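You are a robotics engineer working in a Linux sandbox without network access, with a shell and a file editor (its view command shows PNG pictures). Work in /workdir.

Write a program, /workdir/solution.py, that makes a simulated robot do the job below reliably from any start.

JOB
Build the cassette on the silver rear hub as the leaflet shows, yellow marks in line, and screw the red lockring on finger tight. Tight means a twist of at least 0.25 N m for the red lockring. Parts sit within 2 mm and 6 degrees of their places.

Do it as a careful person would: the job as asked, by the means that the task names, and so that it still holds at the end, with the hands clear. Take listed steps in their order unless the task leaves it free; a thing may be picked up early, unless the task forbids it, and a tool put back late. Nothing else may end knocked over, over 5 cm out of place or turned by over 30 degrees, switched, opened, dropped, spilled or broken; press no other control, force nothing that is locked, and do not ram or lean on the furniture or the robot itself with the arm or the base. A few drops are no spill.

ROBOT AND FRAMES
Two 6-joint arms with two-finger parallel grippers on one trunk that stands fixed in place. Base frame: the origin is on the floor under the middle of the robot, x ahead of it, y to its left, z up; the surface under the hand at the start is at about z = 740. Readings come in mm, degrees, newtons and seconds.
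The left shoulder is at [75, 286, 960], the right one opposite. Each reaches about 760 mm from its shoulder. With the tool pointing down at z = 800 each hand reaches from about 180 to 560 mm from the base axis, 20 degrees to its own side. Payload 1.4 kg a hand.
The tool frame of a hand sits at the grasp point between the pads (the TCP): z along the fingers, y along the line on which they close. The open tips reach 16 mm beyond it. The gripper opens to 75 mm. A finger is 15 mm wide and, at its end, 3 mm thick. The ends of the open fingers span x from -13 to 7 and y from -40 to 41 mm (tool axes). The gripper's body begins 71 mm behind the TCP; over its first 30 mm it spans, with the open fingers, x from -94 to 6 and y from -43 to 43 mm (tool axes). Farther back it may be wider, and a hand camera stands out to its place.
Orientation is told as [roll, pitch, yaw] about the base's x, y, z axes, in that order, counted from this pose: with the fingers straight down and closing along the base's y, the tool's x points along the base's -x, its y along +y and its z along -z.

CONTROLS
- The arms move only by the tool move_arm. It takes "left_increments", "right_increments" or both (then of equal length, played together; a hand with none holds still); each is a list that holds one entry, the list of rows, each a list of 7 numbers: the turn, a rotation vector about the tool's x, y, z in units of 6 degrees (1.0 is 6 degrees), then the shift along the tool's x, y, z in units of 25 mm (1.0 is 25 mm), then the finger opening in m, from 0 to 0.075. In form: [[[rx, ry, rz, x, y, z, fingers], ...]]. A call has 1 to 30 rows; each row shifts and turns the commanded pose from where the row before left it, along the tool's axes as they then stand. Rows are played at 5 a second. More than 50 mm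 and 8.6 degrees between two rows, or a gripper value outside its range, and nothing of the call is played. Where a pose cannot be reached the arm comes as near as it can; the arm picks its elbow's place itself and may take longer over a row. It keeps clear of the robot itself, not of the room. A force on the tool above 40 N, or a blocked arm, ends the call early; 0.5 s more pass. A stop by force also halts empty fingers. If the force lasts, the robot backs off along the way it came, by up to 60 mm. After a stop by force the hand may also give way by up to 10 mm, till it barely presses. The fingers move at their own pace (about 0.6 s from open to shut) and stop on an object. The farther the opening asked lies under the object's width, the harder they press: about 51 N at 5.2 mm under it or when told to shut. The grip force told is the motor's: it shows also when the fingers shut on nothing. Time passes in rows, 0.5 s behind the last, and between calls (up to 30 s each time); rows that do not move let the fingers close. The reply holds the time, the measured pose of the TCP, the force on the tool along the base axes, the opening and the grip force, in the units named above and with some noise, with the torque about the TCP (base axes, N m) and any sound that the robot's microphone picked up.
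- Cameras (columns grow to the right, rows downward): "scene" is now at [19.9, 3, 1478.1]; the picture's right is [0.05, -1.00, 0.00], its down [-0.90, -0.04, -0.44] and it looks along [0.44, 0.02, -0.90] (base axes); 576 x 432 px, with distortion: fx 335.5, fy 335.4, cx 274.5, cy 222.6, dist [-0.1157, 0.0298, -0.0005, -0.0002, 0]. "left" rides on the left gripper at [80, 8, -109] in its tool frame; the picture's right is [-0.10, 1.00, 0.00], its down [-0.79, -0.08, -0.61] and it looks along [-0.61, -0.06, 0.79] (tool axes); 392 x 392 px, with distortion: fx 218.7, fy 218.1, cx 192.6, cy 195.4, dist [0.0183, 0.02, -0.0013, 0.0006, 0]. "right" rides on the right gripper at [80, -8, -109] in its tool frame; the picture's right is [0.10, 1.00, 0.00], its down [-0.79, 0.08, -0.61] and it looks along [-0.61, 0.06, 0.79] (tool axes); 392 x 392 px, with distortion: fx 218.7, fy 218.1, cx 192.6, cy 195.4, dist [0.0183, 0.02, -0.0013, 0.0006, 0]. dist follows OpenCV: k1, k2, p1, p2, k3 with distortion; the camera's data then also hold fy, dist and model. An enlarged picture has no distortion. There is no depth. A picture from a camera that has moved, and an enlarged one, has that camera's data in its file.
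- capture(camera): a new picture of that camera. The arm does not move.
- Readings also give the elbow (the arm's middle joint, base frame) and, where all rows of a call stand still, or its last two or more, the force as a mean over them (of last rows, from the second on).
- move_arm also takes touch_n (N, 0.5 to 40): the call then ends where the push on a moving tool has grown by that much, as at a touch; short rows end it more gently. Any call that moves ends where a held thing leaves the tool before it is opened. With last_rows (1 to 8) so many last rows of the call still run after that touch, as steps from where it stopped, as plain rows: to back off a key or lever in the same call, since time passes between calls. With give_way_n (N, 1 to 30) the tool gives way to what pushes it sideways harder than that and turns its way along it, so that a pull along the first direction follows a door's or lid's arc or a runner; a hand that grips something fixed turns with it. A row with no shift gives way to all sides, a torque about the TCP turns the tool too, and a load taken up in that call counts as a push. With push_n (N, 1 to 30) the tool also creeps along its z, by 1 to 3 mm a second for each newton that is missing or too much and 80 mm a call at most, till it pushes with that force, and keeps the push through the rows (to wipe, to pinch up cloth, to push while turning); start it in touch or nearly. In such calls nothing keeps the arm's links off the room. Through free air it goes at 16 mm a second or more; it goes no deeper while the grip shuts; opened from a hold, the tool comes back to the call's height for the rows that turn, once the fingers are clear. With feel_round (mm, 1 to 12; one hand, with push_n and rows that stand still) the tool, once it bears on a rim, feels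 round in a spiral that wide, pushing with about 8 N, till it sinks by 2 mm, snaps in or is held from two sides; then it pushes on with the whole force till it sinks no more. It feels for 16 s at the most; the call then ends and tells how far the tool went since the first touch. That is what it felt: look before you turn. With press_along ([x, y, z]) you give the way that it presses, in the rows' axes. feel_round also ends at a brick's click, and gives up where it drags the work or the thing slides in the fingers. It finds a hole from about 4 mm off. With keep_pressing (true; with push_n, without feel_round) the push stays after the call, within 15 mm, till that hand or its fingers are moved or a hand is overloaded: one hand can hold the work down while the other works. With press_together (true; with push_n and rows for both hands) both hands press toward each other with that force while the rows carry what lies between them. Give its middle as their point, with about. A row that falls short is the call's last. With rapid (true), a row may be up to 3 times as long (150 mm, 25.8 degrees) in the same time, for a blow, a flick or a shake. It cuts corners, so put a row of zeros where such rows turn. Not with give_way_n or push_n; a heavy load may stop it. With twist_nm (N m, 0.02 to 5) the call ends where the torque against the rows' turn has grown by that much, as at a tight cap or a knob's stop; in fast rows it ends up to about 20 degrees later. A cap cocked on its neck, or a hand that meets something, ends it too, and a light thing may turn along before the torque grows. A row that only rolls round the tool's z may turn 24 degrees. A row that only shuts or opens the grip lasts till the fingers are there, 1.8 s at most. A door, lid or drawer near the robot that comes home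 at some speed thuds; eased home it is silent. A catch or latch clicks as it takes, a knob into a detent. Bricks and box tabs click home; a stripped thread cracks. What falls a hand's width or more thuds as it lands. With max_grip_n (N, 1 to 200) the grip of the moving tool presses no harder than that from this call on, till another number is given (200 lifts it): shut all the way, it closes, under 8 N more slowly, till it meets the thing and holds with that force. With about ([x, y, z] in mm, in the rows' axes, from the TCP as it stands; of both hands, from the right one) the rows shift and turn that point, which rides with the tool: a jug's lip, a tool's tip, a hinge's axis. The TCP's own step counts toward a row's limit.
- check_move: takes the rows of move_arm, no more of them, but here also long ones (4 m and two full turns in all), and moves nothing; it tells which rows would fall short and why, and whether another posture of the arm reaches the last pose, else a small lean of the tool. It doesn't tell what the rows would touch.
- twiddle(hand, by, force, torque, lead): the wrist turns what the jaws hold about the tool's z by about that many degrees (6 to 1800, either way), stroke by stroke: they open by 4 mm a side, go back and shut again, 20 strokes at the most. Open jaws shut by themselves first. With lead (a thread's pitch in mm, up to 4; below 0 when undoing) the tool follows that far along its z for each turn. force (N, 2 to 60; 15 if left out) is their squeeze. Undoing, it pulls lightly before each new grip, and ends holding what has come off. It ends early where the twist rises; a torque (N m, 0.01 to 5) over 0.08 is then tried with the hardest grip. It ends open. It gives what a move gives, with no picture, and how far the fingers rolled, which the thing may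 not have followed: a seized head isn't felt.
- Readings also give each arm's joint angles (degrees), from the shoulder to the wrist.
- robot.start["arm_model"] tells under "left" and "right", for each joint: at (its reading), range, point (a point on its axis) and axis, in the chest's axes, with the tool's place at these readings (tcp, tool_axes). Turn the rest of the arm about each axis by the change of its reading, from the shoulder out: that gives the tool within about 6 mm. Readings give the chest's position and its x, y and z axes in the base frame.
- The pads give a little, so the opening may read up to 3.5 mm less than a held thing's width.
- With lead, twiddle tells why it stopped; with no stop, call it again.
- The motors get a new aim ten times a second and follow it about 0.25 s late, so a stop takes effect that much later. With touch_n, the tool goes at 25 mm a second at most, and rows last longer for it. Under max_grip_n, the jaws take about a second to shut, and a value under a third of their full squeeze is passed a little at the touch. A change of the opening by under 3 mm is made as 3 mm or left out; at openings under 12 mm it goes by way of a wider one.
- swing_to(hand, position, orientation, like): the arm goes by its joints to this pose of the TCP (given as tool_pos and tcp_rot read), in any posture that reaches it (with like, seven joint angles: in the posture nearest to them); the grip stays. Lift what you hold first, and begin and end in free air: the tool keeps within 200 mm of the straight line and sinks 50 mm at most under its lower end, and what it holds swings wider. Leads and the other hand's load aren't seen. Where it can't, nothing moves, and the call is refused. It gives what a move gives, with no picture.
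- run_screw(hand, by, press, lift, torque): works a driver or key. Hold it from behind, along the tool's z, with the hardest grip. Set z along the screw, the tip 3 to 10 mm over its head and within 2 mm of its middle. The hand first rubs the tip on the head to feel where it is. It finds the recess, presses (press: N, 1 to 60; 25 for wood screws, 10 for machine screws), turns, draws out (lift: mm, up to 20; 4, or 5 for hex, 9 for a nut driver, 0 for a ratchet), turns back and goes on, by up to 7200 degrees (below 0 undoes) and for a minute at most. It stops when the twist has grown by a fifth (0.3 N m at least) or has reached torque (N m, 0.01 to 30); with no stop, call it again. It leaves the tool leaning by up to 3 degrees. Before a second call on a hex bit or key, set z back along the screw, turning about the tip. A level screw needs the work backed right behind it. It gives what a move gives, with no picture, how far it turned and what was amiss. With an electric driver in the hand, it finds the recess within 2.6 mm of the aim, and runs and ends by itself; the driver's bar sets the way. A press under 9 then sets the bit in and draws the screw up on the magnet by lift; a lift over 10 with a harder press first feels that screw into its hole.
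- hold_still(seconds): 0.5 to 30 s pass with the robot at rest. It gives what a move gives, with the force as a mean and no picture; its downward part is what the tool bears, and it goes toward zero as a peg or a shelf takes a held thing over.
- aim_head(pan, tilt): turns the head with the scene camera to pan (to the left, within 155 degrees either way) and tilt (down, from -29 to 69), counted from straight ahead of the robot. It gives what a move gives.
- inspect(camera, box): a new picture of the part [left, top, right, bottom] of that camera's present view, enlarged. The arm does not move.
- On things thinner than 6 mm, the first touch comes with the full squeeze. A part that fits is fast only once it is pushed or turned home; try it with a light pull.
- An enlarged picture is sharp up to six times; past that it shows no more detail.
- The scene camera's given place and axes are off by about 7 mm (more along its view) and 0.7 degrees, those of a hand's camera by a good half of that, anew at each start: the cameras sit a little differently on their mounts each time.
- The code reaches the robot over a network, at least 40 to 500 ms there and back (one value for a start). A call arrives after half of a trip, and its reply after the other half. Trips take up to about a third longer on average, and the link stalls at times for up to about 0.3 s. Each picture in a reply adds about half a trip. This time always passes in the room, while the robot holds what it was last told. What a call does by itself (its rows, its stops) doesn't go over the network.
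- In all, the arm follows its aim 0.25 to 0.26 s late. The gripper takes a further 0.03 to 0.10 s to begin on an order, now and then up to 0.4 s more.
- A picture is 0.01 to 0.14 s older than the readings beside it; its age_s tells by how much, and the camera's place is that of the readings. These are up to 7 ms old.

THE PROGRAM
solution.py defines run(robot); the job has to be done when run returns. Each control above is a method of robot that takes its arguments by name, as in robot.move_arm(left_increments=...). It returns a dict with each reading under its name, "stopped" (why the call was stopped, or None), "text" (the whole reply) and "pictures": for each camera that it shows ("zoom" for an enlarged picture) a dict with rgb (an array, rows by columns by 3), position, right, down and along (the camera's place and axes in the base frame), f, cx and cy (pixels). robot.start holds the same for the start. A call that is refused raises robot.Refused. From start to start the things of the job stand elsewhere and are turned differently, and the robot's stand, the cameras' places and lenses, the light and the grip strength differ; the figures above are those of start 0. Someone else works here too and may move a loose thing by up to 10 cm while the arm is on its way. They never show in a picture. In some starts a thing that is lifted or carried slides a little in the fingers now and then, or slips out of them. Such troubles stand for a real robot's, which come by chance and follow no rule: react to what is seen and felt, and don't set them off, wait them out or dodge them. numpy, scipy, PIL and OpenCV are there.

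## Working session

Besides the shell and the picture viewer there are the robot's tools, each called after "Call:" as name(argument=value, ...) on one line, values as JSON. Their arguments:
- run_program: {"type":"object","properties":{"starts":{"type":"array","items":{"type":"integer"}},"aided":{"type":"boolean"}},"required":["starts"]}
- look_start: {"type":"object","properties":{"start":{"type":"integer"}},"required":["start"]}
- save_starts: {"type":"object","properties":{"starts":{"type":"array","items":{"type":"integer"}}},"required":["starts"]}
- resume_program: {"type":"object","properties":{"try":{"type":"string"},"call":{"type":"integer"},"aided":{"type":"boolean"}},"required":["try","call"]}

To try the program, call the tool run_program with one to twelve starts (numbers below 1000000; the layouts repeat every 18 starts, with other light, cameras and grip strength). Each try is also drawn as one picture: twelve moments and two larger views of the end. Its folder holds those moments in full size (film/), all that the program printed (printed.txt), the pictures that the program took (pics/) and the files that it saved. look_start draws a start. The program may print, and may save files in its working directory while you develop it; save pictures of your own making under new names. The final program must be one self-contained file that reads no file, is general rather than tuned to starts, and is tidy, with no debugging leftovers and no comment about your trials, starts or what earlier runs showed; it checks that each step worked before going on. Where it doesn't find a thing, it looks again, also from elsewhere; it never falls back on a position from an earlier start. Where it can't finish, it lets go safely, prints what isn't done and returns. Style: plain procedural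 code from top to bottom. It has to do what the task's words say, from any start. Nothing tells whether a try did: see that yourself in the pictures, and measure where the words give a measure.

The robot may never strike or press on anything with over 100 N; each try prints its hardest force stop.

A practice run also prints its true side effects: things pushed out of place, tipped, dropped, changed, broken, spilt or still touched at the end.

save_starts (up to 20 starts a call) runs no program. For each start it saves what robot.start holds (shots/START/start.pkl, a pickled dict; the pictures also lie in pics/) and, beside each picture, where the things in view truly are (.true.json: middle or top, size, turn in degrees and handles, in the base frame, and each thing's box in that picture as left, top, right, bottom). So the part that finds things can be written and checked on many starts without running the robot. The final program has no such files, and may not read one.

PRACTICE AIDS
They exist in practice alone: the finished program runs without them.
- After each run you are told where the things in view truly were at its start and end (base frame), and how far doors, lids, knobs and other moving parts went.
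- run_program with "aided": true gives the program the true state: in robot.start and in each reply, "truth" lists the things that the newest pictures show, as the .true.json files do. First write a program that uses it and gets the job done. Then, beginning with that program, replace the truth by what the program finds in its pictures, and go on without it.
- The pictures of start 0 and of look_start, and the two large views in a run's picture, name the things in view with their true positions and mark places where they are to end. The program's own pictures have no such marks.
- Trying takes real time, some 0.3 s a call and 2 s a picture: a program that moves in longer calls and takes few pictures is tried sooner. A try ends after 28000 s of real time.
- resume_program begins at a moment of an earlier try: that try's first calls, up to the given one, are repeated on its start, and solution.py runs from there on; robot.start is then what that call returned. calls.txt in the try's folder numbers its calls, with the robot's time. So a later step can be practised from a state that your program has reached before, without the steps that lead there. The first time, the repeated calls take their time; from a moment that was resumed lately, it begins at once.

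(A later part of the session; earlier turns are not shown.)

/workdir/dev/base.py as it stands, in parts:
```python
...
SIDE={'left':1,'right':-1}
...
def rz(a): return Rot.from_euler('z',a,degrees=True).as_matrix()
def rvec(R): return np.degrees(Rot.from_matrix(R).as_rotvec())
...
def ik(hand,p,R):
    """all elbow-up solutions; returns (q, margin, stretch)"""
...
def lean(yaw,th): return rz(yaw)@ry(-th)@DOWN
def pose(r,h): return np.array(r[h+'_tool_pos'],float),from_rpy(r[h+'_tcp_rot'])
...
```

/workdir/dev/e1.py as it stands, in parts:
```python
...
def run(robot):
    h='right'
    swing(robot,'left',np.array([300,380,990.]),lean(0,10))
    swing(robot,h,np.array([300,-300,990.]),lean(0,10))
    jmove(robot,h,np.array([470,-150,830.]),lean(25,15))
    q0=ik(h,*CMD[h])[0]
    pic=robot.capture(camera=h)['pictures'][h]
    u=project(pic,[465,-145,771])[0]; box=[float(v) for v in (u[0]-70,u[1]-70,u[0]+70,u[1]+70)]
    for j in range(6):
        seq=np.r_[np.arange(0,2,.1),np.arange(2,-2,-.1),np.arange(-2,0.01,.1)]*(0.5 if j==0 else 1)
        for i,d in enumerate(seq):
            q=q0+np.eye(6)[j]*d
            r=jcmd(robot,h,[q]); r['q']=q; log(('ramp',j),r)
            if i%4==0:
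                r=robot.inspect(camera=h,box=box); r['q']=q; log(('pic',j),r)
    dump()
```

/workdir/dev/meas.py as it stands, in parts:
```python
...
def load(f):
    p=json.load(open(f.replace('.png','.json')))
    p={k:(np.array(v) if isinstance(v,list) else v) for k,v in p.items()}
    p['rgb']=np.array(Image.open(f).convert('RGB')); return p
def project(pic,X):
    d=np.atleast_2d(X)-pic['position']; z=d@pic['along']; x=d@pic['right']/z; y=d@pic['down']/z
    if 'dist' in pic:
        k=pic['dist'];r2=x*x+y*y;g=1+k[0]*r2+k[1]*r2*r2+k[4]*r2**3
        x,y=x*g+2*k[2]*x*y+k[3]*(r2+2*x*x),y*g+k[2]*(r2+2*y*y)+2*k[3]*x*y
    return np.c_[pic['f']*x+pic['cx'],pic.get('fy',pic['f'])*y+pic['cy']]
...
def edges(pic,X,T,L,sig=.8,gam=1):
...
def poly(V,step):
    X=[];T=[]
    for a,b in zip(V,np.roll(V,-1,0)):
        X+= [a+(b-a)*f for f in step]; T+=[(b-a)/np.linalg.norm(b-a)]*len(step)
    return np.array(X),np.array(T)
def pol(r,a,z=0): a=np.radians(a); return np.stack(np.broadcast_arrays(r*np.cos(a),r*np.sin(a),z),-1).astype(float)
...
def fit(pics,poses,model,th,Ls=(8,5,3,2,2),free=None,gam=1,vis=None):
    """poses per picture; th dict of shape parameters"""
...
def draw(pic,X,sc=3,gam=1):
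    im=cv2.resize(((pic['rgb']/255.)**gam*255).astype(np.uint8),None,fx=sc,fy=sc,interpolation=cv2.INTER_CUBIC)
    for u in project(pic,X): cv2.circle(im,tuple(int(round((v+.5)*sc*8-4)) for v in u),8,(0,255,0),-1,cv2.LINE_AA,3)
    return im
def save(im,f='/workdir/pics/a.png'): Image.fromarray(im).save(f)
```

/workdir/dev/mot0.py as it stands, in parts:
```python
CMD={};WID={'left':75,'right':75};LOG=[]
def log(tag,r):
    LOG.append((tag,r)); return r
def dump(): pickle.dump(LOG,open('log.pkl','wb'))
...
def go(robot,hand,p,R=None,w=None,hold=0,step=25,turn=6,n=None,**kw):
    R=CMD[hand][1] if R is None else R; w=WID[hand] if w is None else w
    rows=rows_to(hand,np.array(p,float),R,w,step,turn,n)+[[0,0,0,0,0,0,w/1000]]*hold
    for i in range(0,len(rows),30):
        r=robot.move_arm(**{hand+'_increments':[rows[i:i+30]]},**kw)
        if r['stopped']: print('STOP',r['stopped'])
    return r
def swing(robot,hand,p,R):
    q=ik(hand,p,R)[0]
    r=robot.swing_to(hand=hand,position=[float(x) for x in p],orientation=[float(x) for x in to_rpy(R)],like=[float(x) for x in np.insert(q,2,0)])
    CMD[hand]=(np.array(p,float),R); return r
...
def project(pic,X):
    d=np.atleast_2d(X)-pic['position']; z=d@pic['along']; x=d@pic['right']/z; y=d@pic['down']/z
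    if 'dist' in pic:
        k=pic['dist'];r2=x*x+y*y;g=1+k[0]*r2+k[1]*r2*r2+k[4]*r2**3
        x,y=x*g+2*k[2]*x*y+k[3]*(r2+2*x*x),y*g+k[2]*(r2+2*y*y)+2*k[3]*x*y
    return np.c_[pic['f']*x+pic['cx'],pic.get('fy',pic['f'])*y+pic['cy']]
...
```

```bash
cd /workdir; cat > dev/vis0.py <<'E'
def teeth(N):
    P=360/N; Rp=6.35/np.sin(np.pi/N)
    a=np.array([-.075,.075,.305,.5,.695])*P+90+P/2; r=Rp+np.array([2,2,-3.5,-4.45,-3.5])
    return np.vstack([pol(r,a+k*P) for k in range(N)])
E
cat > /tmp/t.py <<'E'
import sys; sys.path.insert(0,'dev')
from meas import *
exec(open('dev/vis0.py').read())
import matplotlib; matplotlib.use('Agg'); import matplotlib.pyplot as plt
L=pickle.load(open('runs/008_start0/log.pkl','rb'))
X,T=poly(teeth(17),[.3,.5,.7]); nrm=np.c_[T[:,1],-T[:,0],0*T[:,0]]
h='right';pr=None;rec=[]
for (tag,j),r in L:
    q=ik(h,*pose(r,h))[0]
    if tag=='ramp': rec.append((j,r['q'],q,None)); continue
    pic=r['pictures']['zoom']
    if pr is None:
        best=None
        for dx in np.arange(-14,14.1,2):
          for dy in np.arange(-14,14.1,2):
            for a in (-8,-4,0,4,8):
                pp=np.array([465+dx,-145+dy,771]);R=rz(194+a)
                e,n,w=edges(pic,X[::3]@R.T+pp,T[::3]@R.T,2); sc=np.minimum(w,10).sum()
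                if best is None or sc>best[0]: best=(sc,pp,R)
        pr=best[1:]
    c=pr[1].T@(pic['position']-pr[0]); far=((c-X)*nrm).sum(1)<0
    th,ps,res=fit([pic],[pr],lambda t:(X[far],T[far]),{},Ls=(6,3,2,2)); pr=ps[0]
    rec.append((j,r['q'],q,(pr[0],pr[1],res,pose(r,h))))
pickle.dump(rec,open('/tmp/rec.pkl','wb'))
fig,ax=plt.subplots(3,6,figsize=(20,10))
p0,Rr=[x[3] for x in rec if x[3]][0][:2]
for j in range(6):
    A=[x for x in rec if x[0]==j]; c=np.array([x[1][j] for x in A]); q=np.array([x[2][j] for x in A])
    ax[0,j].plot(c-c[0],q-c[0],'.-'); ax[0,j].plot([-2,2],[-2,2],'k:'); ax[0,j].grid(); ax[0,j].set_title(f'J{j+1}')
    B=[x for x in A if x[3]]; qq=np.array([x[2][j]-c[0] for x in B])
    ax[1,j].plot(qq,np.array([x[3][0]-p0 for x in B]),'.-'); ax[1,j].grid()
    ax[2,j].plot(qq,np.array([rvec(x[3][1]@Rr.T) for x in B]),'.-'); ax[2,j].grid()
print(p0,rvec(Rr@rz(-194)),np.median([x[3][2] for x in rec if x[3]]))
plt.tight_layout();plt.savefig('pics/a.png',dpi=80)
E
time python3 /tmp/t.py
```

```text
Traceback (most recent call last):
  File "/tmp/t.py", line 4, in <module>
    import matplotlib; matplotlib.use('Agg'); import matplotlib.pyplot as plt
    ^^^^^^^^^^^^^^^^^
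ModuleNotFoundError: No module named 'matplotlib'

real	0m0.519s
user	0m0.552s
sys	0m0.081s
```

```bash
cd /workdir; cat > dev/plot.py <<'E'
import numpy as np, cv2
from PIL import Image
COL=[(220,0,0),(0,150,0),(0,0,220),(200,120,0),(150,0,150),(0,150,150),(90,90,90)]
def panel(x,Y,title='',w=320,h=260,line=True):
    Y=np.asarray(Y,float); Y=Y[:,None] if Y.ndim==1 else Y; x=np.asarray(x,float)
    im=np.full((h,w,3),255,np.uint8); x0,x1=x.min(),x.max()+1e-6; y0,y1=np.nanmin(Y),np.nanmax(Y)+1e-6
    fx=lambda v:int(35+(v-x0)/(x1-x0)*(w-45)); fy=lambda v:int(h-20-(v-y0)/(y1-y0)*(h-40))
    def ticks(a,b):
        s=10**np.floor(np.log10((b-a)/3)); s*=5 if (b-a)/s>15 else 2 if (b-a)/s>8 else 1
        return np.arange(np.ceil(a/s)*s,b,s)
    for t in ticks(x0,x1): cv2.line(im,(fx(t),15),(fx(t),h-15),(220,)*3); cv2.putText(im,f'{t:.4g}' if abs(t)>1e-9 else '0',(fx(t)-10,h-3),0,.33,(0,0,0))
    for t in ticks(y0,y1): cv2.line(im,(30,fy(t)),(w,fy(t)),(220,)*3); cv2.putText(im,f'{t:.4g}' if abs(t)>1e-9 else '0',(0,fy(t)+3),0,.33,(0,0,0))
    for k in range(Y.shape[1]):
        P=[(fx(a),fy(b)) for a,b in zip(x,Y[:,k]) if np.isfinite(b)]
        if line: cv2.polylines(im,[np.array(P)],False,COL[k%7],1,cv2.LINE_AA)
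        for p in P: cv2.circle(im,p,1 if line else 2,COL[k%7],-1)
    cv2.putText(im,title,(40,12),0,.42,(0,0,0)); return im
def grid(ps,cols,f='/workdir/pics/a.png'):
    h=max(p.shape[0] for p in ps);w=max(p.shape[1] for p in ps)
    W=np.zeros((h*((len(ps)+cols-1)//cols),w*cols,3),np.uint8)
    for k,p in enumerate(ps): W[k//cols*h:,k%cols*w:][:p.shape[0],:p.shape[1]]=p
    Image.fromarray(W).save(f)
E
python3 - <<'E'
s=open('/tmp/t.py').read()
s=s.replace("import matplotlib; matplotlib.use('Agg'); import matplotlib.pyplot as plt","from plot import *")
s=s[:s.index('fig,ax')]+'''
p0,Rr=[x[3] for x in rec if x[3]][0][:2]
P=[[],[],[]]
for j in range(6):
    A=[x for x in rec if x[0]==j]; c=np.array([x[1][j] for x in A]); q=np.array([x[2][j] for x in A])
    P[0].append(panel(c-c[0],np.c_[q-c[0],c-c[0]],f'J{j+1} read vs cmd'))
    B=[x for x in A if x[3]]; qq=np.array([x[2][j]-c[0] for x in B])
    P[1].append(panel(qq,np.array([x[3][0]-p0 for x in B]),'apparent pos'))
    P[2].append(panel(qq,np.array([rvec(x[3][1]@Rr.T) for x in B]),'apparent rot'))
print(p0,rvec(Rr@rz(-194)),np.median([x[3][2] for x in rec if x[3]]))
grid(sum(P,[]),6)
'''
open('/tmp/t.py','w').write(s)
E
time python3 /tmp/t.py
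```

```text
Traceback (most recent call last):
  File "/tmp/t.py", line 9, in <module>
    q=ik(h,*pose(r,h))[0]
            ~~~~^^^^^
  File "/workdir/dev/base.py", line 38, in pose
    def pose(r,h): return np.array(r[h+'_tool_pos'],float),from_rpy(r[h+'_tcp_rot'])
                                   ~^^^^^^^^^^^^^^^
KeyError: 'right_tool_pos'

real	0m0.563s
user	0m0.636s
sys	0m0.092s
```

```bash
cd /workdir; python3 - <<'E'
s=open('/tmp/t.py').read()
s=s.replace("    q=ik(h,*pose(r,h))[0]\n","    if tag=='ramp': q=ik(h,*pose(r,h))[0]\n").replace("res,pose(r,h))","res)")
open('/tmp/t.py','w').write(s)
E
time python3 /tmp/t.py
```

```text
[ 461.64 -144.59  766.69] [-0.56  3.36 -3.95] 0.07095884906804434
real	0m8.462s
user	0m6.114s
sys	0m2.514s
```

View /workdir/pics/a.png

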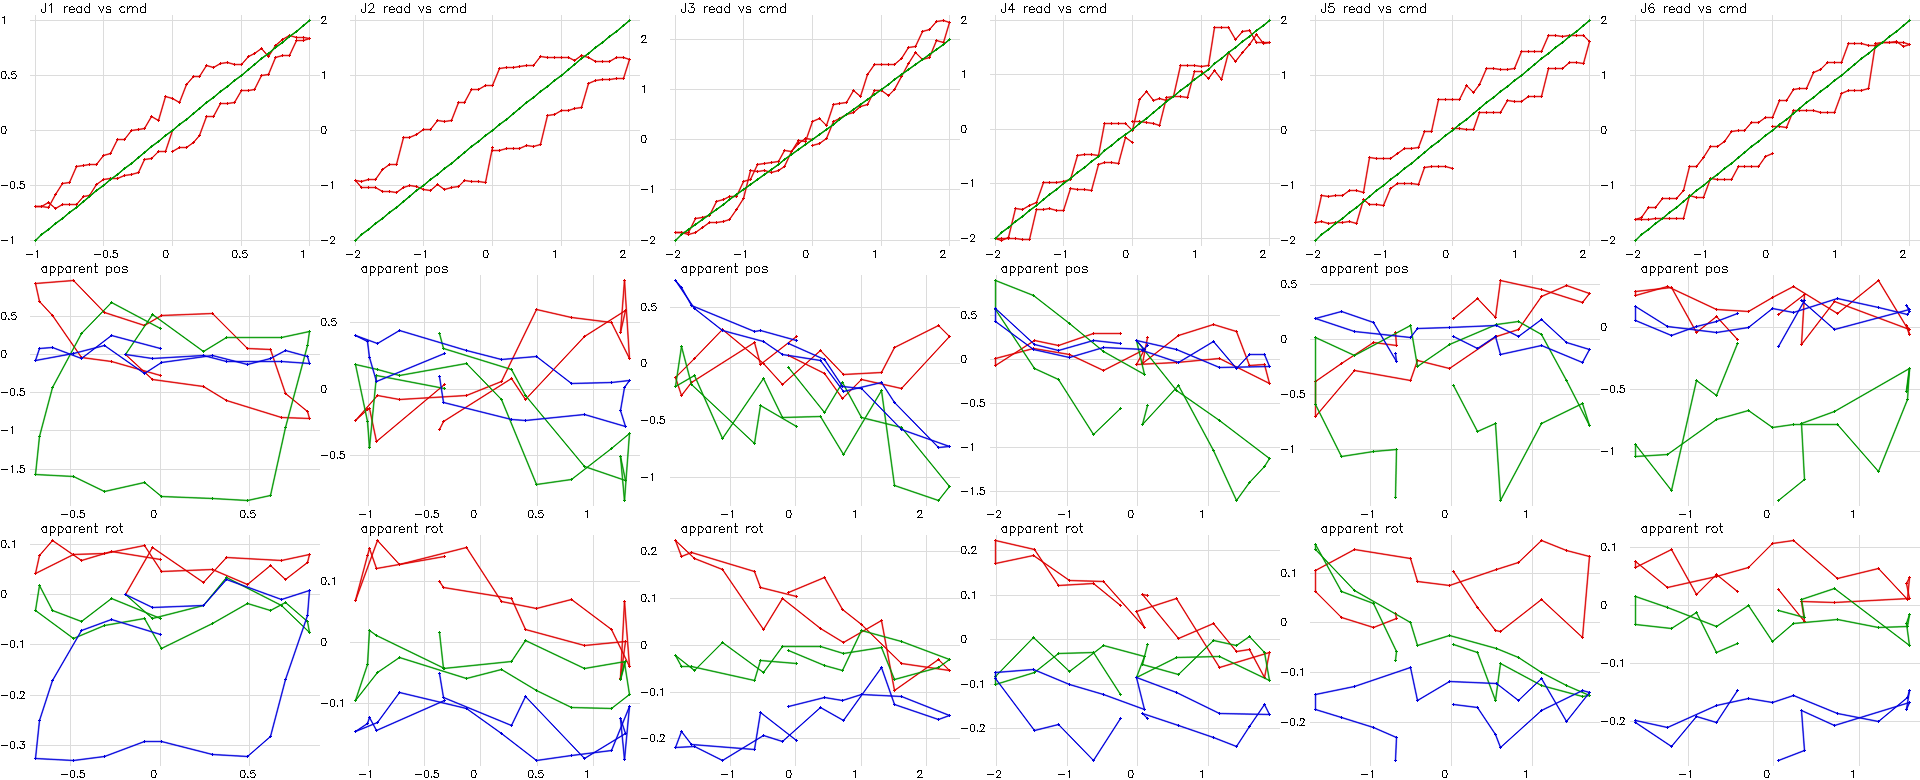

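```bash
cd /workdir
cat > dev/e1.py <<'E'
def run(robot):
    for h in SIDE:
        swing(robot,h,np.array([380,520*SIDE[h],960.]),lean(20*SIDE[h],10))
        for w in (75,40,0):
            r=go(robot,h,CMD[h][0],w=w,hold=5); log('m',r)
            pic=robot.capture(camera=h)['pictures'][h]
            p,R=pose(r,h)
            for s in ((1,-1) if w else (0,)):
                u=project(pic,p+R@[3,s*w/2,4])[0]
                log((h,w,s),robot.inspect(camera=h,box=[float(v) for v in (u[0]-36,u[1]-36,u[0]+36,u[1]+36)]))
    dump()
E
cat dev/base.py dev/mot0.py dev/e1.py > solution.py
```

```text
(no output)
```

Call:
run_program(starts=[6])

```text
start 6: the program ran to its end; ended at 25 s after 24 calls; force stops 0; side effects: none; picture: runs/009_start6/film.png
truly, at the start (base frame, mm): twenty-eight-tooth sprocket middle [550.0, 270.0, 770.0], turned -78.0 degrees; black spacer ring middle [375.0, -180.0, 772.0], turned -90.0 degrees; twenty-four-tooth sprocket middle [555.0, 115.0, 770.0], turned -105.0 degrees; black spacer ring middle [375.0, -255.0, 772.0], turned -90.0 degrees; twenty-one-tooth sprocket middle [390.0, 280.0, 770.0], turned -70.0 degrees; black spacer ring middle [375.0, -330.0, 772.0], turned -90.0 degrees; nineteen-tooth sprocket middle [405.0, 155.0, 770.0], turned -98.0 degrees; black spacer ring middle [460.0, -180.0, 772.0], turned -90.0 degrees; seventeen-tooth sprocket middle [565.0, -195.0, 770.0], turned -76.0 degrees; black spacer ring middle [460.0, -255.0, 772.0], turned -90.0 degrees; fifteen-tooth sprocket middle [390.0, 45.0, 770.0], turned -108.0 degrees; black spacer ring middle [460.0, -330.0, 772.0], turned -90.0 degrees; thirteen-tooth sprocket middle [570.0, -390.0, 770.0], turned -81.0 degrees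; eleven-tooth sprocket middle [570.0, -298.0, 771.0], turned -102.0 degrees; red lockring middle [425.0, -405.0, 766.0], turned -90.0 degrees
truly, at the end (base frame, mm): twenty-eight-tooth sprocket middle [550.0, 270.0, 770.0], turned -78.0 degrees; black spacer ring middle [375.0, -180.0, 772.0], turned -90.0 degrees; twenty-four-tooth sprocket middle [555.0, 115.0, 770.0], turned -105.0 degrees; black spacer ring middle [375.0, -255.0, 772.0], turned -90.0 degrees; twenty-one-tooth sprocket middle [390.0, 280.0, 770.0], turned -70.0 degrees; black spacer ring middle [375.0, -330.0, 772.0], turned -90.0 degrees; nineteen-tooth sprocket middle [405.0, 155.0, 770.0], turned -98.0 degrees; black spacer ring middle [460.0, -180.0, 772.0], turned -90.0 degrees; seventeen-tooth sprocket middle [565.0, -195.0, 770.0], turned -76.0 degrees; black spacer ring middle [460.0, -255.0, 772.0], turned -90.0 degrees; fifteen-tooth sprocket middle [390.0, 45.0, 770.0], turned -108.0 degrees; black spacer ring middle [460.0, -330.0, 772.0], turned -90.0 degrees; thirteen-tooth sprocket middle [570.0, -390.0, 770.0], turned -81.0 degrees; eleven-tooth sprocket middle [570.0, -298.0, 771.0], turned -102.0 degrees; red lockring middle [425.0, -405.0, 766.0], turned -90.0 degrees
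```

```bash
cd /workdir; cat > /tmp/t.py <<'E'
import sys; sys.path.insert(0,'dev')
from meas import *
from plot import *
L=pickle.load(open('runs/009_start6/log.pkl','rb'))
ims=[]
for tag,r in L:
    if tag=='m': last=r; continue
    h,w,s=tag; pic=r['pictures']['zoom']; p,R=pose(last,h)
    X=[]
    for ss in ((s,) if s else (1,-1)):
        y=ss*w/2
        X+=[[7,y,z] for z in np.arange(-20,16.1,2)]+[[x,y,16] for x in (5,3,1,-1,-3,-5)]+[[-5-t*.93,y,16-t] for t in range(2,20,2)]
    ims.append(draw(pic,np.array(X)@R.T+p,1,.6)); print(tag,R.T@(pic['position']-p),last[h+'_width'])
grid(ims,5)
E
python3 /tmp/t.py
```

```text
('left', 75, 1) [  80.19    8.42 -109.1 ] 75.0
('left', 75, -1) [  80.19    8.42 -109.1 ] 75.0
('left', 40, 1) [  80.17    8.31 -108.79] 40.0
('left', 40, -1) [  80.13    8.41 -108.79] 40.0
('left', 0, 0) [  80.21    8.17 -108.81] 0.0
('right', 75, 1) [  80.54   -8.42 -109.74] 75.0
('right', 75, -1) [  80.54   -8.42 -109.74] 75.0
('right', 40, 1) [  80.69   -8.31 -109.68] 40.0
('right', 40, -1) [  80.6    -8.27 -109.66] 40.0
('right', 0, 0) [  80.6    -7.98 -109.39] 0.0
```

View /workdir/pics/a.png

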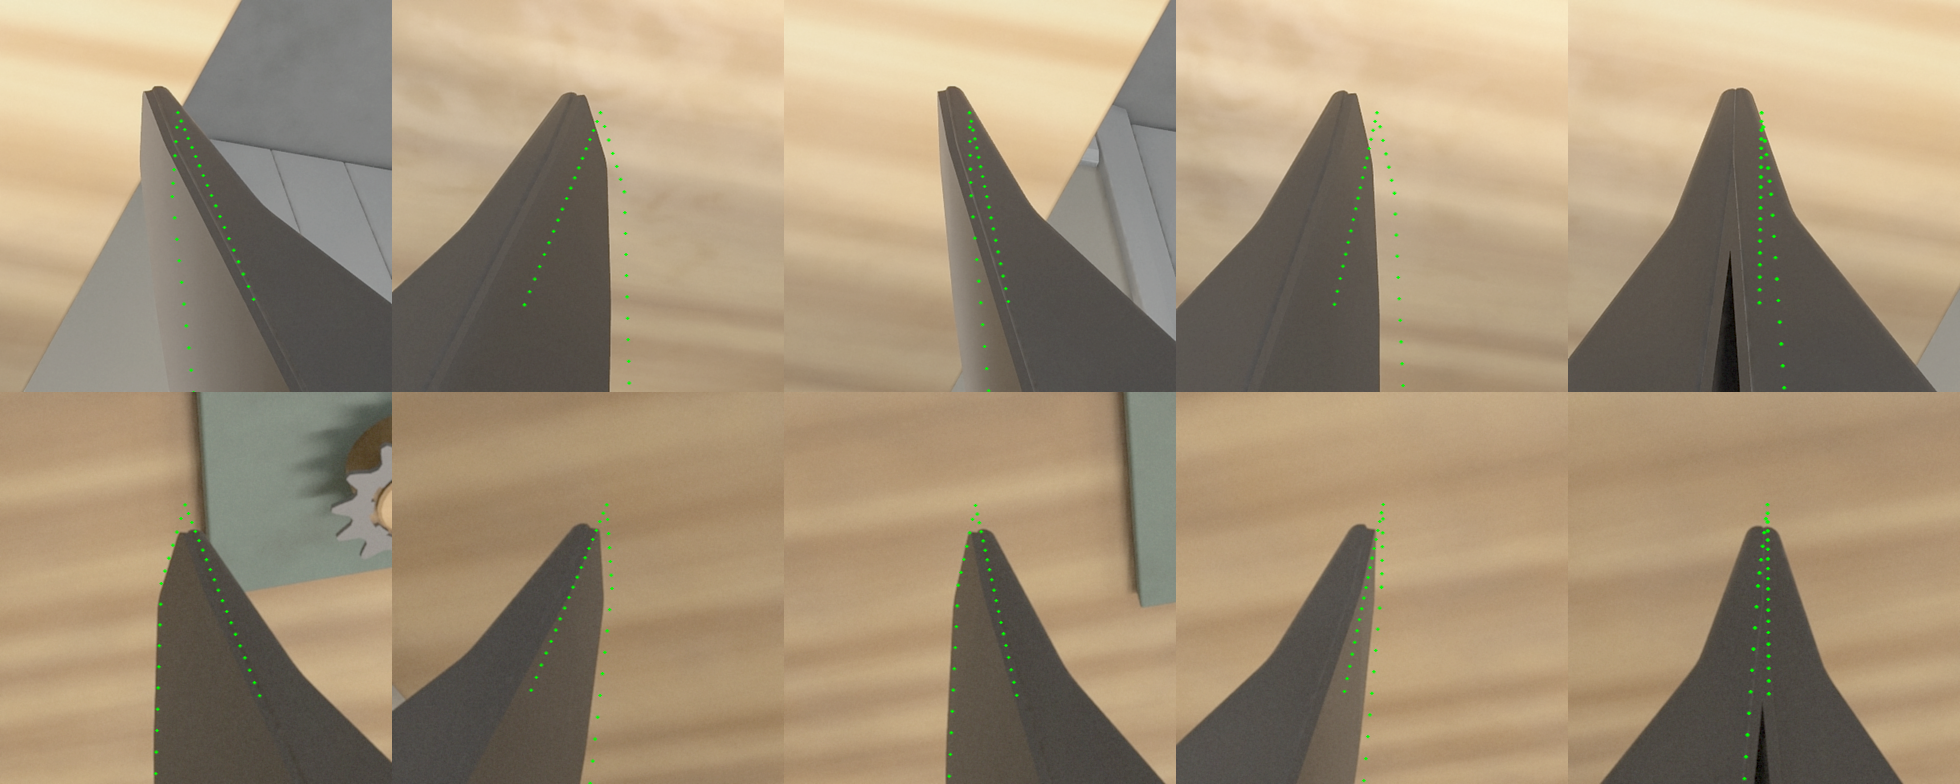

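```bash
mkdir -p /workdir/dev/src; cd /workdir; cat > dev/src/10_geom.py <<'E'
import cv2
import numpy as np
from scipy.signal import fftconvolve
from scipy.spatial.transform import Rotation

# ---------------------------------------------------------------- geometry
# Lengths are in mm and angles in degrees. A pose is a pair (position, axes).

UP = np.array([0.0, 0.0, 1.0])
HAND_DOWN = np.diag([-1.0, 1.0, -1.0])
SIDE = {"left": 1, "right": -1}
OTHER = {"left": "right", "right": "left"}


class Trouble(Exception):
    """A step that could not be completed."""


def turn(vector):
    return Rotation.from_rotvec(np.asarray(vector, float), degrees=True).as_matrix()


def turn_vector(axes):
    return Rotation.from_matrix(axes).as_rotvec(degrees=True)


def about(axis, angle):
    c, s = np.cos(np.radians(angle)), np.sin(np.radians(angle))
    i, j = {"x": (1, 2), "y": (2, 0), "z": (0, 1)}[axis]
    axes = np.eye(3)
    axes[i, i], axes[i, j], axes[j, i], axes[j, j] = c, -s, s, c
    return axes


def norm(vector):
    return float(np.linalg.norm(vector))


def unit(vector):
    return vector / np.linalg.norm(vector, axis=-1, keepdims=True)


def wrap(angle):
    return (angle + 180) % 360 - 180


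def bearing(vector):
    return float(np.degrees(np.arctan2(vector[1], vector[0])))


def polar(radius, angle, z=0.0):
    angle = np.radians(angle)
    return np.stack(np.broadcast_arrays(radius * np.cos(angle), radius * np.sin(angle), z), -1).astype(float)


def compose(a, b):
    return a[0] + a[1] @ b[0], a[1] @ b[1]


def inverse(a):
    return -a[1].T @ a[0], a[1].T


def relative(a, b):
    """Pose b in the frame of pose a."""
    return compose(inverse(a), b)


def shifted(pose, shift):
    return pose[0] + shift, pose[1]


def turned(pose, rotation, centre):
    return centre + rotation @ (pose[0] - centre), rotation @ pose[1]


def levelling(axes):
    """The least rotation that stands the z of these axes upright."""
    axis = np.cross(axes[:, 2], UP)
    return turn(axis / max(norm(axis), 1e-9) * tilt_of(axes))


def tilt_of(axes):
    return float(np.degrees(np.arccos(np.clip(axes[2, 2], -1, 1))))


def heading(axes):
    return bearing((levelling(axes) @ axes)[:, 0])


E
cat > dev/src/20_vision.py <<'E'
# ---------------------------------------------------------------- fitting outlines to pictures
# A view is a picture with its camera's pose (columns: right, down, along).
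# An outline is a function of the eye's place in a thing's own frame. It gives rows of
# edge point (3), edge direction (3), weight (1) for the edges that can be seen from there.


def camera_pose(picture):
    axes = np.column_stack([picture["right"], picture["down"], picture["along"]])
    return np.array(picture["position"], float), Rotation.from_matrix(axes).as_matrix()


def make_view(picture, pose):
    return {"pose": pose, "f": np.array([picture["f"], picture.get("fy", picture["f"])]),
            "centre": np.array([picture["cx"], picture["cy"]]), "dist": picture.get("dist"),
            "image": np.asarray(picture["rgb"], np.float32)}


def project(view, points):
    local = (points - view["pose"][0]) @ view["pose"][1]
    flat = local[..., :2] / np.maximum(local[..., 2:], 1.0)
    if view["dist"] is not None:
        r2 = np.minimum((flat ** 2).sum(-1, keepdims=True), 2.0)
        flat = flat * (1 + view["dist"][0] * r2 + view["dist"][1] * r2 ** 2)
    return flat * view["f"] + view["centre"]


def in_picture(view, pixels, margin):
    size = np.array(view["image"].shape[1::-1]) - 1
    return ((pixels >= margin) & (pixels <= size - margin)).all(-1)


def sample(image, pixels):
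    pixels = pixels.astype(np.float32)
    return cv2.remap(image, pixels[..., 0], pixels[..., 1], cv2.INTER_LINEAR, borderMode=cv2.BORDER_REPLICATE)


def colours(view, pose, points):
    """The colours seen at points that are given in the frame of pose."""
    pixels = project(view, points @ pose[1].T + pose[0])
    return sample(view["image"], pixels.reshape(-1, pixels.shape[-2], 2)).reshape(*points.shape[:-1], 3)


def projected_edges(view, outline, pose):
    """World points, pixels, image normals and weights of the outline's edges within the picture."""
    edges = outline((view["pose"][0] - pose[0]) @ pose[1])
    points = edges[:, :3] @ pose[1].T + pose[0]
    pixels = project(view, points)
    along = project(view, points + 0.01 * edges[:, 3:6] @ pose[1].T) - pixels
    normals = unit(along[:, ::-1] * [1, -1] + 1e-12)
    keep = in_picture(view, pixels, 3) & (edges[:, 6] > 0)
    if "hidden" in view:
        keep &= ~view["hidden"](points)
    return points[keep], pixels[keep], normals[keep], edges[keep, 6]


def nearest_edges(view, pixels, normals, reach):
    """Distance along each normal to the clearest edge nearby, and how sure that edge is (0 to 1)."""
    steps = np.arange(-reach - 2.5, reach + 2.6, 0.5)
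    line = pixels[:, None] + steps[:, None] * normals[:, None]
    side = normals[:, None, ::-1] * [1, -1]
    profile = sum(sample(view["image"], line + k * side) for k in (-1, 0, 1)) / 3
    kernel = np.arange(-4, 5) * np.exp(-0.5 * (np.arange(-4, 5) / 1.6) ** 2)
    slope = cv2.filter2D(profile, -1, (kernel / (kernel @ np.arange(-2, 2.1, 0.5)))[None])
    slope = np.linalg.norm(slope, axis=2) / np.sqrt(1.0 + profile.mean(2) / 40)
    left, middle, right = slope[:, 3:-5], slope[:, 4:-4], slope[:, 5:-3]
    peaks = np.where((middle >= left) & (middle > right), middle, 0)
    best = (np.sqrt(peaks) * np.exp(-0.5 * (steps[4:-4] / reach) ** 2)).argmax(1)
    rows = np.arange(len(best))
    a, b, c = left[rows, best], middle[rows, best], right[rows, best]
    offset = steps[4:-4][best] + 0.25 * np.clip((a - c) / np.minimum(a - 2 * b + c, -1e-6), -2, 2)
    return offset, np.clip((peaks[rows, best] - 1.2) / 3.0, 0, 1)


def refine(views, outline, pose, slack, reaches=(6, 4, 2.5, 1.5), anchor=None):
    """Fit a pose to the edges in the views. Slack is how far it may lie from anchor, along
    and about the anchor's axes. Gives the pose and the share of the outline that was matched."""
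    anchor = anchor or pose
    frame = np.kron(np.eye(2), anchor[1].T)
    stiffness = frame.T @ np.diag(1.0 / np.asarray(slack, float) ** 2) @ frame
    share = 0.0
    for reach in reaches:
        blocks = []
        for view in views:
            points, pixels, normals, weights = projected_edges(view, outline, pose)
            if len(points) < 8:
                continue
            offsets, sure = nearest_edges(view, pixels, normals, reach)
            pull = np.column_stack([((project(view, points + step) - pixels) * normals).sum(1) * 100
                                    for step in np.eye(3) * 0.01])
            blocks.append(np.column_stack([pull, np.radians(np.cross(points - pose[0], pull)), offsets, sure, weights]))
        if not blocks:
            return pose, 0.0
        blocks = np.vstack(blocks)
        slopes, offsets, sure, weights = blocks[:, :6], blocks[:, 6], blocks[:, 7], blocks[:, 8]
        away = np.r_[pose[0] - anchor[0], turn_vector(pose[1] @ anchor[1].T)]
        step = np.zeros(6)
        for spread in np.geomspace(reach, max(reach / 5, 0.35), 6):
            trust = sure * weights / (1 + ((offsets - slopes @ step) / spread) ** 2) ** 1.5
            weighted = slopes.T * trust / (1 + spread) ** 2
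            step = np.linalg.solve(weighted @ slopes + stiffness, weighted @ offsets - stiffness @ away)
        pose = pose[0] + step[:3], turn(step[3:]) @ pose[1]
        share = float((weights * sure * (np.abs(offsets - slopes @ step) < 0.8)).sum() / weights.sum())
    return pose, share


def edge_maps(view):
    """Half-size maps of edge strength for twelve edge directions."""
    if "edge maps" not in view:
        image = cv2.GaussianBlur(view["image"], (0, 0), 1.0)
        scale = 8 * np.sqrt(1.0 + image.mean(2, keepdims=True) / 40)
        dx, dy = cv2.Sobel(image, -1, 1, 0) / scale, cv2.Sobel(image, -1, 0, 1) / scale
        xx, xy, yy = (dx * dx).sum(2), (dx * dy).sum(2), (dy * dy).sum(2)
        total = xx + yy + 1e-6
        maps = []
        for c, s, _ in polar(1, np.arange(0, 180, 15)):
            part = (c * c * xx + 2 * c * s * xy + s * s * yy) / total
            strength = (part ** 4 * total / (total + 6.0)).astype(np.float32)
            maps.append(cv2.GaussianBlur(strength, (0, 0), 1.2)[::2, ::2])
        view["edge maps"] = np.array(maps)
    return view["edge maps"]


def search(view, outline, guesses, span, keep=4):
    """Slide each guessed pose across the line of sight by up to span; give the best few."""
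    eye = view["pose"][0]
    depth = (guesses[0][0] - eye) @ view["pose"][1][:, 2]
    reach = int(span * view["f"][0] / depth / 2) + 1
    maps = np.pad(edge_maps(view), ((0, 0), (reach, reach), (reach, reach)))
    found = []
    for pose in guesses:
        _, pixels, normals, weights = projected_edges(view, outline, pose)
        if len(pixels) < 8:
            continue
        picks = np.linspace(0, len(pixels) - 1, min(len(pixels), 200)).astype(int)
        bins = np.round(np.arctan2(normals[:, 1], normals[:, 0]) / np.radians(15)).astype(int) % 12
        cells = np.round(pixels / 2).astype(int)
        score = sum(weights[i] * maps[bins[i], cells[i, 1]:cells[i, 1] + 2 * reach + 1,
                                      cells[i, 0]:cells[i, 0] + 2 * reach + 1] for i in picks)
        row, column = np.unravel_index(score.argmax(), score.shape)
        sight = (pose[0] - eye) @ view["pose"][1]
        moved = sight + np.r_[2 * (np.array([column, row]) - reach) * sight[2] / view["f"], 0]
        swing = turn(view["pose"][1] @ np.degrees(np.cross(unit(sight), unit(moved))))
        found.append((score.max() / weights[picks].sum(), (eye + view["pose"][1] @ moved, swing @ pose[1])))
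    return [pose for _, pose in sorted(found, key=lambda item: -item[0])[:keep]]


def guesses_round(view, pose, depth, tilt, spin):
    """Poses spread along the line of sight, tipped toward the eye, and spun about their z."""
    sight = unit(pose[0] - view["pose"][0])
    across = unit(np.cross(sight, pose[1][:, 2]))

    def spread(span, step):
        count = int(np.ceil(span / step - 0.5))
        return np.arange(-count, count + 1) * step

    distance = norm(pose[0] - view["pose"][0])
    return [(pose[0] + d * sight, turn(t * across) @ turn(r * sight) @ pose[1] @ about("z", s))
            for d in spread(depth, 0.03 * distance) for t in spread(tilt, 2.5)
            for r in spread(tilt, 4.0) for s in spread(spin, 3.5)]


def locate(views, outline, pose, slack, span, depth=0.0, tilt=0.0, spin=0.0):
    """Search for the outline near pose in each view, then fit it to all of them."""
    starts = [pose]
    for view in views:
        starts += search(view, outline, guesses_round(view, pose, depth, tilt, spin), span)
    fits = [refine(views, outline, start, slack, (6, 4, 4, 2.5, 1.5), pose) for start in starts]
    return max(fits, key=lambda fit: fit[1])


E
cat > dev/dv.py <<'E'
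import sys,glob,json,pickle,time
sys.path.insert(0,'/workdir/dev')
for f in sorted(glob.glob('/workdir/dev/src/*.py')): exec(compile(open(f).read(),f,'exec'))
from plot import panel,grid
from PIL import Image
np.set_printoptions(precision=2,suppress=True,linewidth=180)
def loadpic(f):
    p=json.load(open(f.replace('.png','.json')))
    p={k:(np.array(v) if isinstance(v,list) else v) for k,v in p.items()}
    p['rgb']=np.array(Image.open(f).convert('RGB')); return p
def loadview(f):
    p=loadpic(f); return make_view(p,camera_pose(p))
def overlay(view,items,sc=1.5,gam=.7,rad=6):
    im=cv2.resize(((view['image']/255.)**gam*255).astype(np.uint8),None,fx=sc,fy=sc,interpolation=cv2.INTER_CUBIC)
    for outline,pose in items:
        P,u,n,w=projected_edges(view,outline,pose)
        if not len(P): continue
        o,s=nearest_edges(view,u,n,1.5)
        for a,b,c in zip(u,o,s):
            cv2.circle(im,tuple(int(round((v+.5)*sc*8-4)) for v in a),rad,(0,255,0) if abs(b)<.8 and c>.3 else (255,0,0),-1,cv2.LINE_AA,3)
    return im
def fit_shape(views,poses,make,th,free,slack,reaches=(3,2,1.5,1.5)):
    """alternate: linearised joint fit of shape and poses"""
    th=dict(th); poses=list(poses)
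    for reach in reaches:
        rows=[];nv=len(views);nf=len(free)
        for j,(v,p) in enumerate(zip(views,poses)):
            eye=(v['pose'][0]-p[0])@p[1]; E=make(th)(eye)
            X=E[:,:3]@p[1].T+p[0]; u=project(v,X); t=project(v,X+.01*E[:,3:6]@p[1].T)-u; n=unit(t[:,::-1]*[1,-1]+1e-12)
            ok=in_picture(v,u,3)&(E[:,6]>0)
            o,s=nearest_edges(v,u,n,reach)
            pull=np.column_stack([((project(v,X+d)-u)*n).sum(1)*100 for d in np.eye(3)*.01])
            J=np.zeros((len(X),nf+6*nv)); J[:,nf+6*j:nf+6*j+6]=np.c_[pull,np.radians(np.cross(X-p[0],pull))]
            for k,key in enumerate(free):
                t2=dict(th);t2[key]+=1e-6; E2=make(t2)(eye)
                J[:,k]=(((E2[:,:3]-E[:,:3])@p[1].T)*pull).sum(1)*1e6
            rows.append(np.c_[J,o,s*E[:,6]][ok])
        A=np.vstack(rows);J,o,w=A[:,:-2],A[:,-2],A[:,-1];x=np.zeros(J.shape[1])
        K=np.diag(np.r_[np.ones(nf)*.3,np.tile(1/np.array(slack,float)**2,nv)])
        for sp in np.geomspace(reach,.4,8):
            W=J.T*(w/(1+((o-J@x)/sp)**2)**1.5); x=np.linalg.solve(W@J+K,W@o)
        for k,key in enumerate(free): th[key]=float(th[key]+x[k])
        poses=[(p[0]+x[nf+6*j:][:3],turn(x[nf+6*j+3:][:3])@p[1]) for j,p in enumerate(poses)]
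    print({k:round(v,2) for k,v in th.items()},'share',round(float((w*(abs(o-J@x)<.8)).sum()/w.sum()),2))
    return th,poses
E
cat > /tmp/t.py <<'E'
exec(open('dev/dv.py').read())
def line(a,b,n,w=1.):
    a,b=np.array(a,float),np.array(b,float); f=(np.arange(n)+.5)[:,None]/n
    return np.c_[a+(b-a)*f,np.tile(unit(b-a),(n,1)),np.full(n,w)]
def make(t):
    def o(eye):
        E=[]
        for s in (1,-1):
            y=37.5
            E+=[line([7,s*(y+t['t1']),14.5],[7,s*(y+t['t2']),t['zk']],12),line([7,s*(y+t['t2']),t['zk']],[7,s*(y+t['t3']),-28],12),
                line([4.5,s*y,t['zt']],[t['xb']+1,s*y,t['zt']],6),line([t['xb'],s*y,t['zt']],[t['xc'],s*y,-6],14),
                line([7,s*(y+1.4),15.6],[7,s*(y+1.8),15.6],2,3.)]
        return np.vstack(E)
    return o
th=dict(t1=2.6,t2=6.5,zk=-5,t3=17,xb=-5,xc=-26,zt=15.7)
L=pickle.load(open('runs/009_start6/log.pkl','rb'))
V={}
for tag,r in L:
    if tag=='m': last=r; continue
    h,w,s=tag
    if w!=75: continue
    pic=r['pictures']['zoom']; tool=(np.array(last[h+'_tool_pos']),Rotation.from_euler('xyz',last[h+'_tcp_rot'],degrees=True).as_matrix()@HAND_DOWN)
    V.setdefault(h,[]).append(make_view(pic,relative(tool,camera_pose(pic))))
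# merge both pictures of a hand by fitting alternately
from scipy.optimize import least_squares
poses={}
for h,vs in V.items():
    poses[h],sh=locate(vs,make(th),(np.zeros(3),np.eye(3)),[4,4,4,.4,.4,.4],8,depth=5); print(h,poses[h][0],sh)
keys=['t1','t2','zk','t3','xb','xc']
for reach in (8,5,3,2,1.5):
    D=[]
    for h,vs in V.items():
        for v in vs:
            E=make(th)(0);p=poses[h];X=E[:,:3]@p[1].T+p[0];u=project(v,X);n=unit((project(v,X+.01*E[:,3:6]@p[1].T)-u)[:,::-1]*[1,-1]);o,s=nearest_edges(v,u,n,reach)
            D.append((h,v,u+o[:,None]*n,n,s*in_picture(v,u,3)*E[:,6]**.5))
    def un(x): return {**th,**dict(zip(keys,x))},{h:(x[6+6*i:9+6*i],turn(x[9+6*i:12+6*i])) for i,h in enumerate(V)}
    def res(x):
        t,P=un(x);E=make(t)(0)
        return np.concatenate([((project(v,E[:,:3]@P[h][1].T+P[h][0])-e)*n).sum(1)*s for h,v,e,n,s in D]+[x[6:]/np.tile([4,4,4,.3,.3,.3],2)*.5])
    x=least_squares(res,np.r_[[th[k] for k in keys],np.concatenate([np.r_[poses[h][0],turn_vector(poses[h][1])] for h in V])],loss='soft_l1',f_scale=.5).x
    th,poses=un(x)
print(x)
grid([overlay(v,[(make(th),poses[h])],1.2,rad=10) for h,vs in V.items() for v in vs],4)
E
python3 /tmp/t.py
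```

```text
left [ 0.47 -3.14  5.77] 0.43369688914137206
right [-1.69 -0.67 -2.06] 0.5070174501602909
[  2.83   7.54 -11.9   21.61  -4.41 -22.95   0.38  -3.     5.86   0.46   0.21  -0.21  -1.75  -0.69  -1.91  -0.3   -0.13   0.22]
```

View /workdir/pics/a.png

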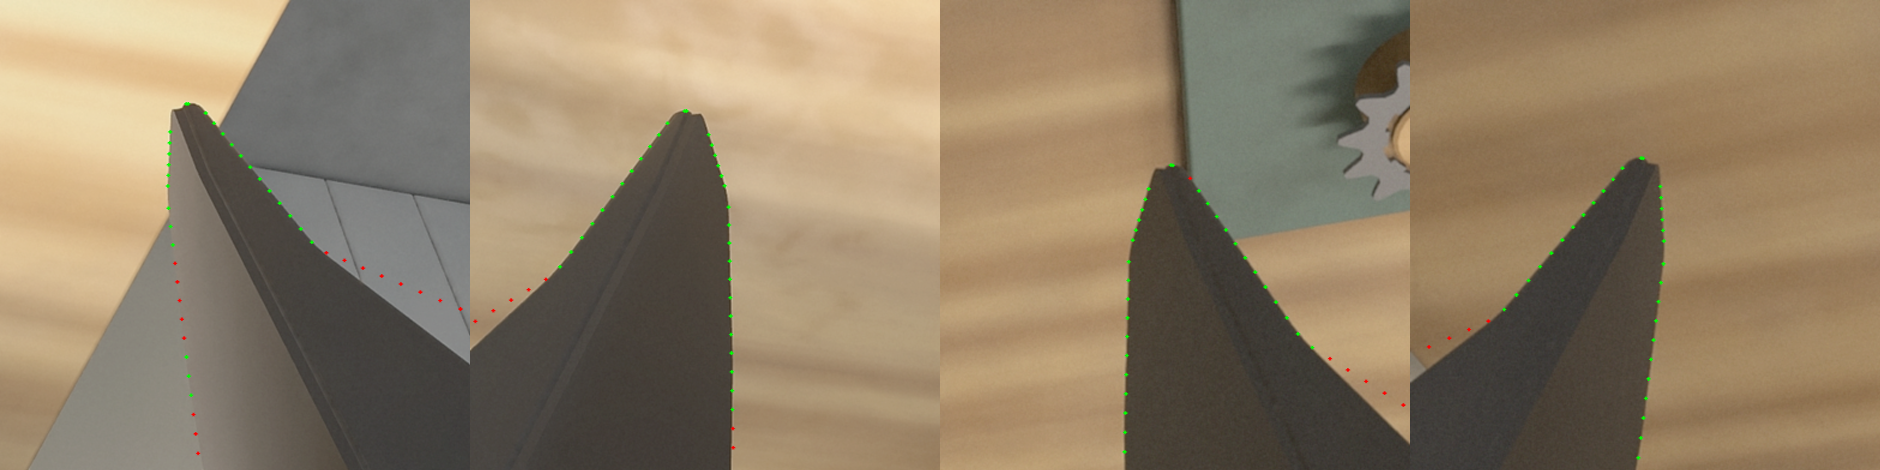

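```bash
cd /workdir; python3 - <<'E'
s=open('/tmp/t.py').read()
s=s.replace("def make(t):","def make(t,w=75):").replace("y=37.5","y=w/2+t['g']").replace("th=dict(t1=2.6,t2=6.5,zk=-5,t3=17,xb=-5,xc=-26,zt=15.7)","th=dict(t1=2.83,t2=7.54,zk=-12,t3=14.8,xb=-4.4,xc=-23,zt=15.7,g=0)")
s=s.replace("    if w!=75: continue\n","").replace("append(make_view(pic,relative(tool,camera_pose(pic))))","append({**make_view(pic,relative(tool,camera_pose(pic))),'w':w})")
s=s.replace("locate(vs,","locate(vs[:2],").replace("E=make(th)(0);p=","E=make(th,v['w'])(0);E[:,6]*=(v['w']>0)|(E[:,0]==7);p=").replace("project(v,E[:,:3]@P[h]","project(v,make(t,v['w'])(0)[:,:3]@P[h]")
s=s.replace("(make(th),poses[h])],1.2,rad=10) for h,vs in V.items() for v in vs],4)","(make(th,v['w']),poses[h])],1,rad=10) for h,vs in V.items() for v in vs],5)\nprint(np.percentile(abs(res(x)),[50,80,95]))\nfor h,vs in V.items(): print(h,locate(vs[:2],make(th),(np.zeros(3),np.eye(3)),[4,4,4,.4,.4,.4],8,depth=5))")
s=s.replace("(8,5,3,2,1.5)","(8,8,5,3,2,1.5)")
open('/tmp/t.py','w').write(s)
E
python3 /tmp/t.py
```

```text
left [ 0.38 -3.06  5.84] 0.7703036823555043
right [-1.74 -0.69 -1.92] 0.9411764705882353
[  3.     6.43 -14.8   11.29  -4.54 -25.48   1.08  -3.     6.1    0.86  -3.43  -0.17  -0.91  -0.68  -1.9   -0.24  -4.38   0.35]
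[0.   0.47 1.48]
left ((array([ 0.63, -3.17,  5.52]), array([[ 1.  ,  0.01, -0.  ],
       [-0.01,  1.  , -0.  ],
       [ 0.  ,  0.  ,  1.  ]])), 0.3484266521409154)
right ((array([-1.54, -0.6 , -2.27]), array([[ 1.  , -0.01, -0.  ],
       [ 0.01,  1.  ,  0.  ],
       [ 0.  , -0.  ,  1.  ]])), 0.3797246848934152)
```

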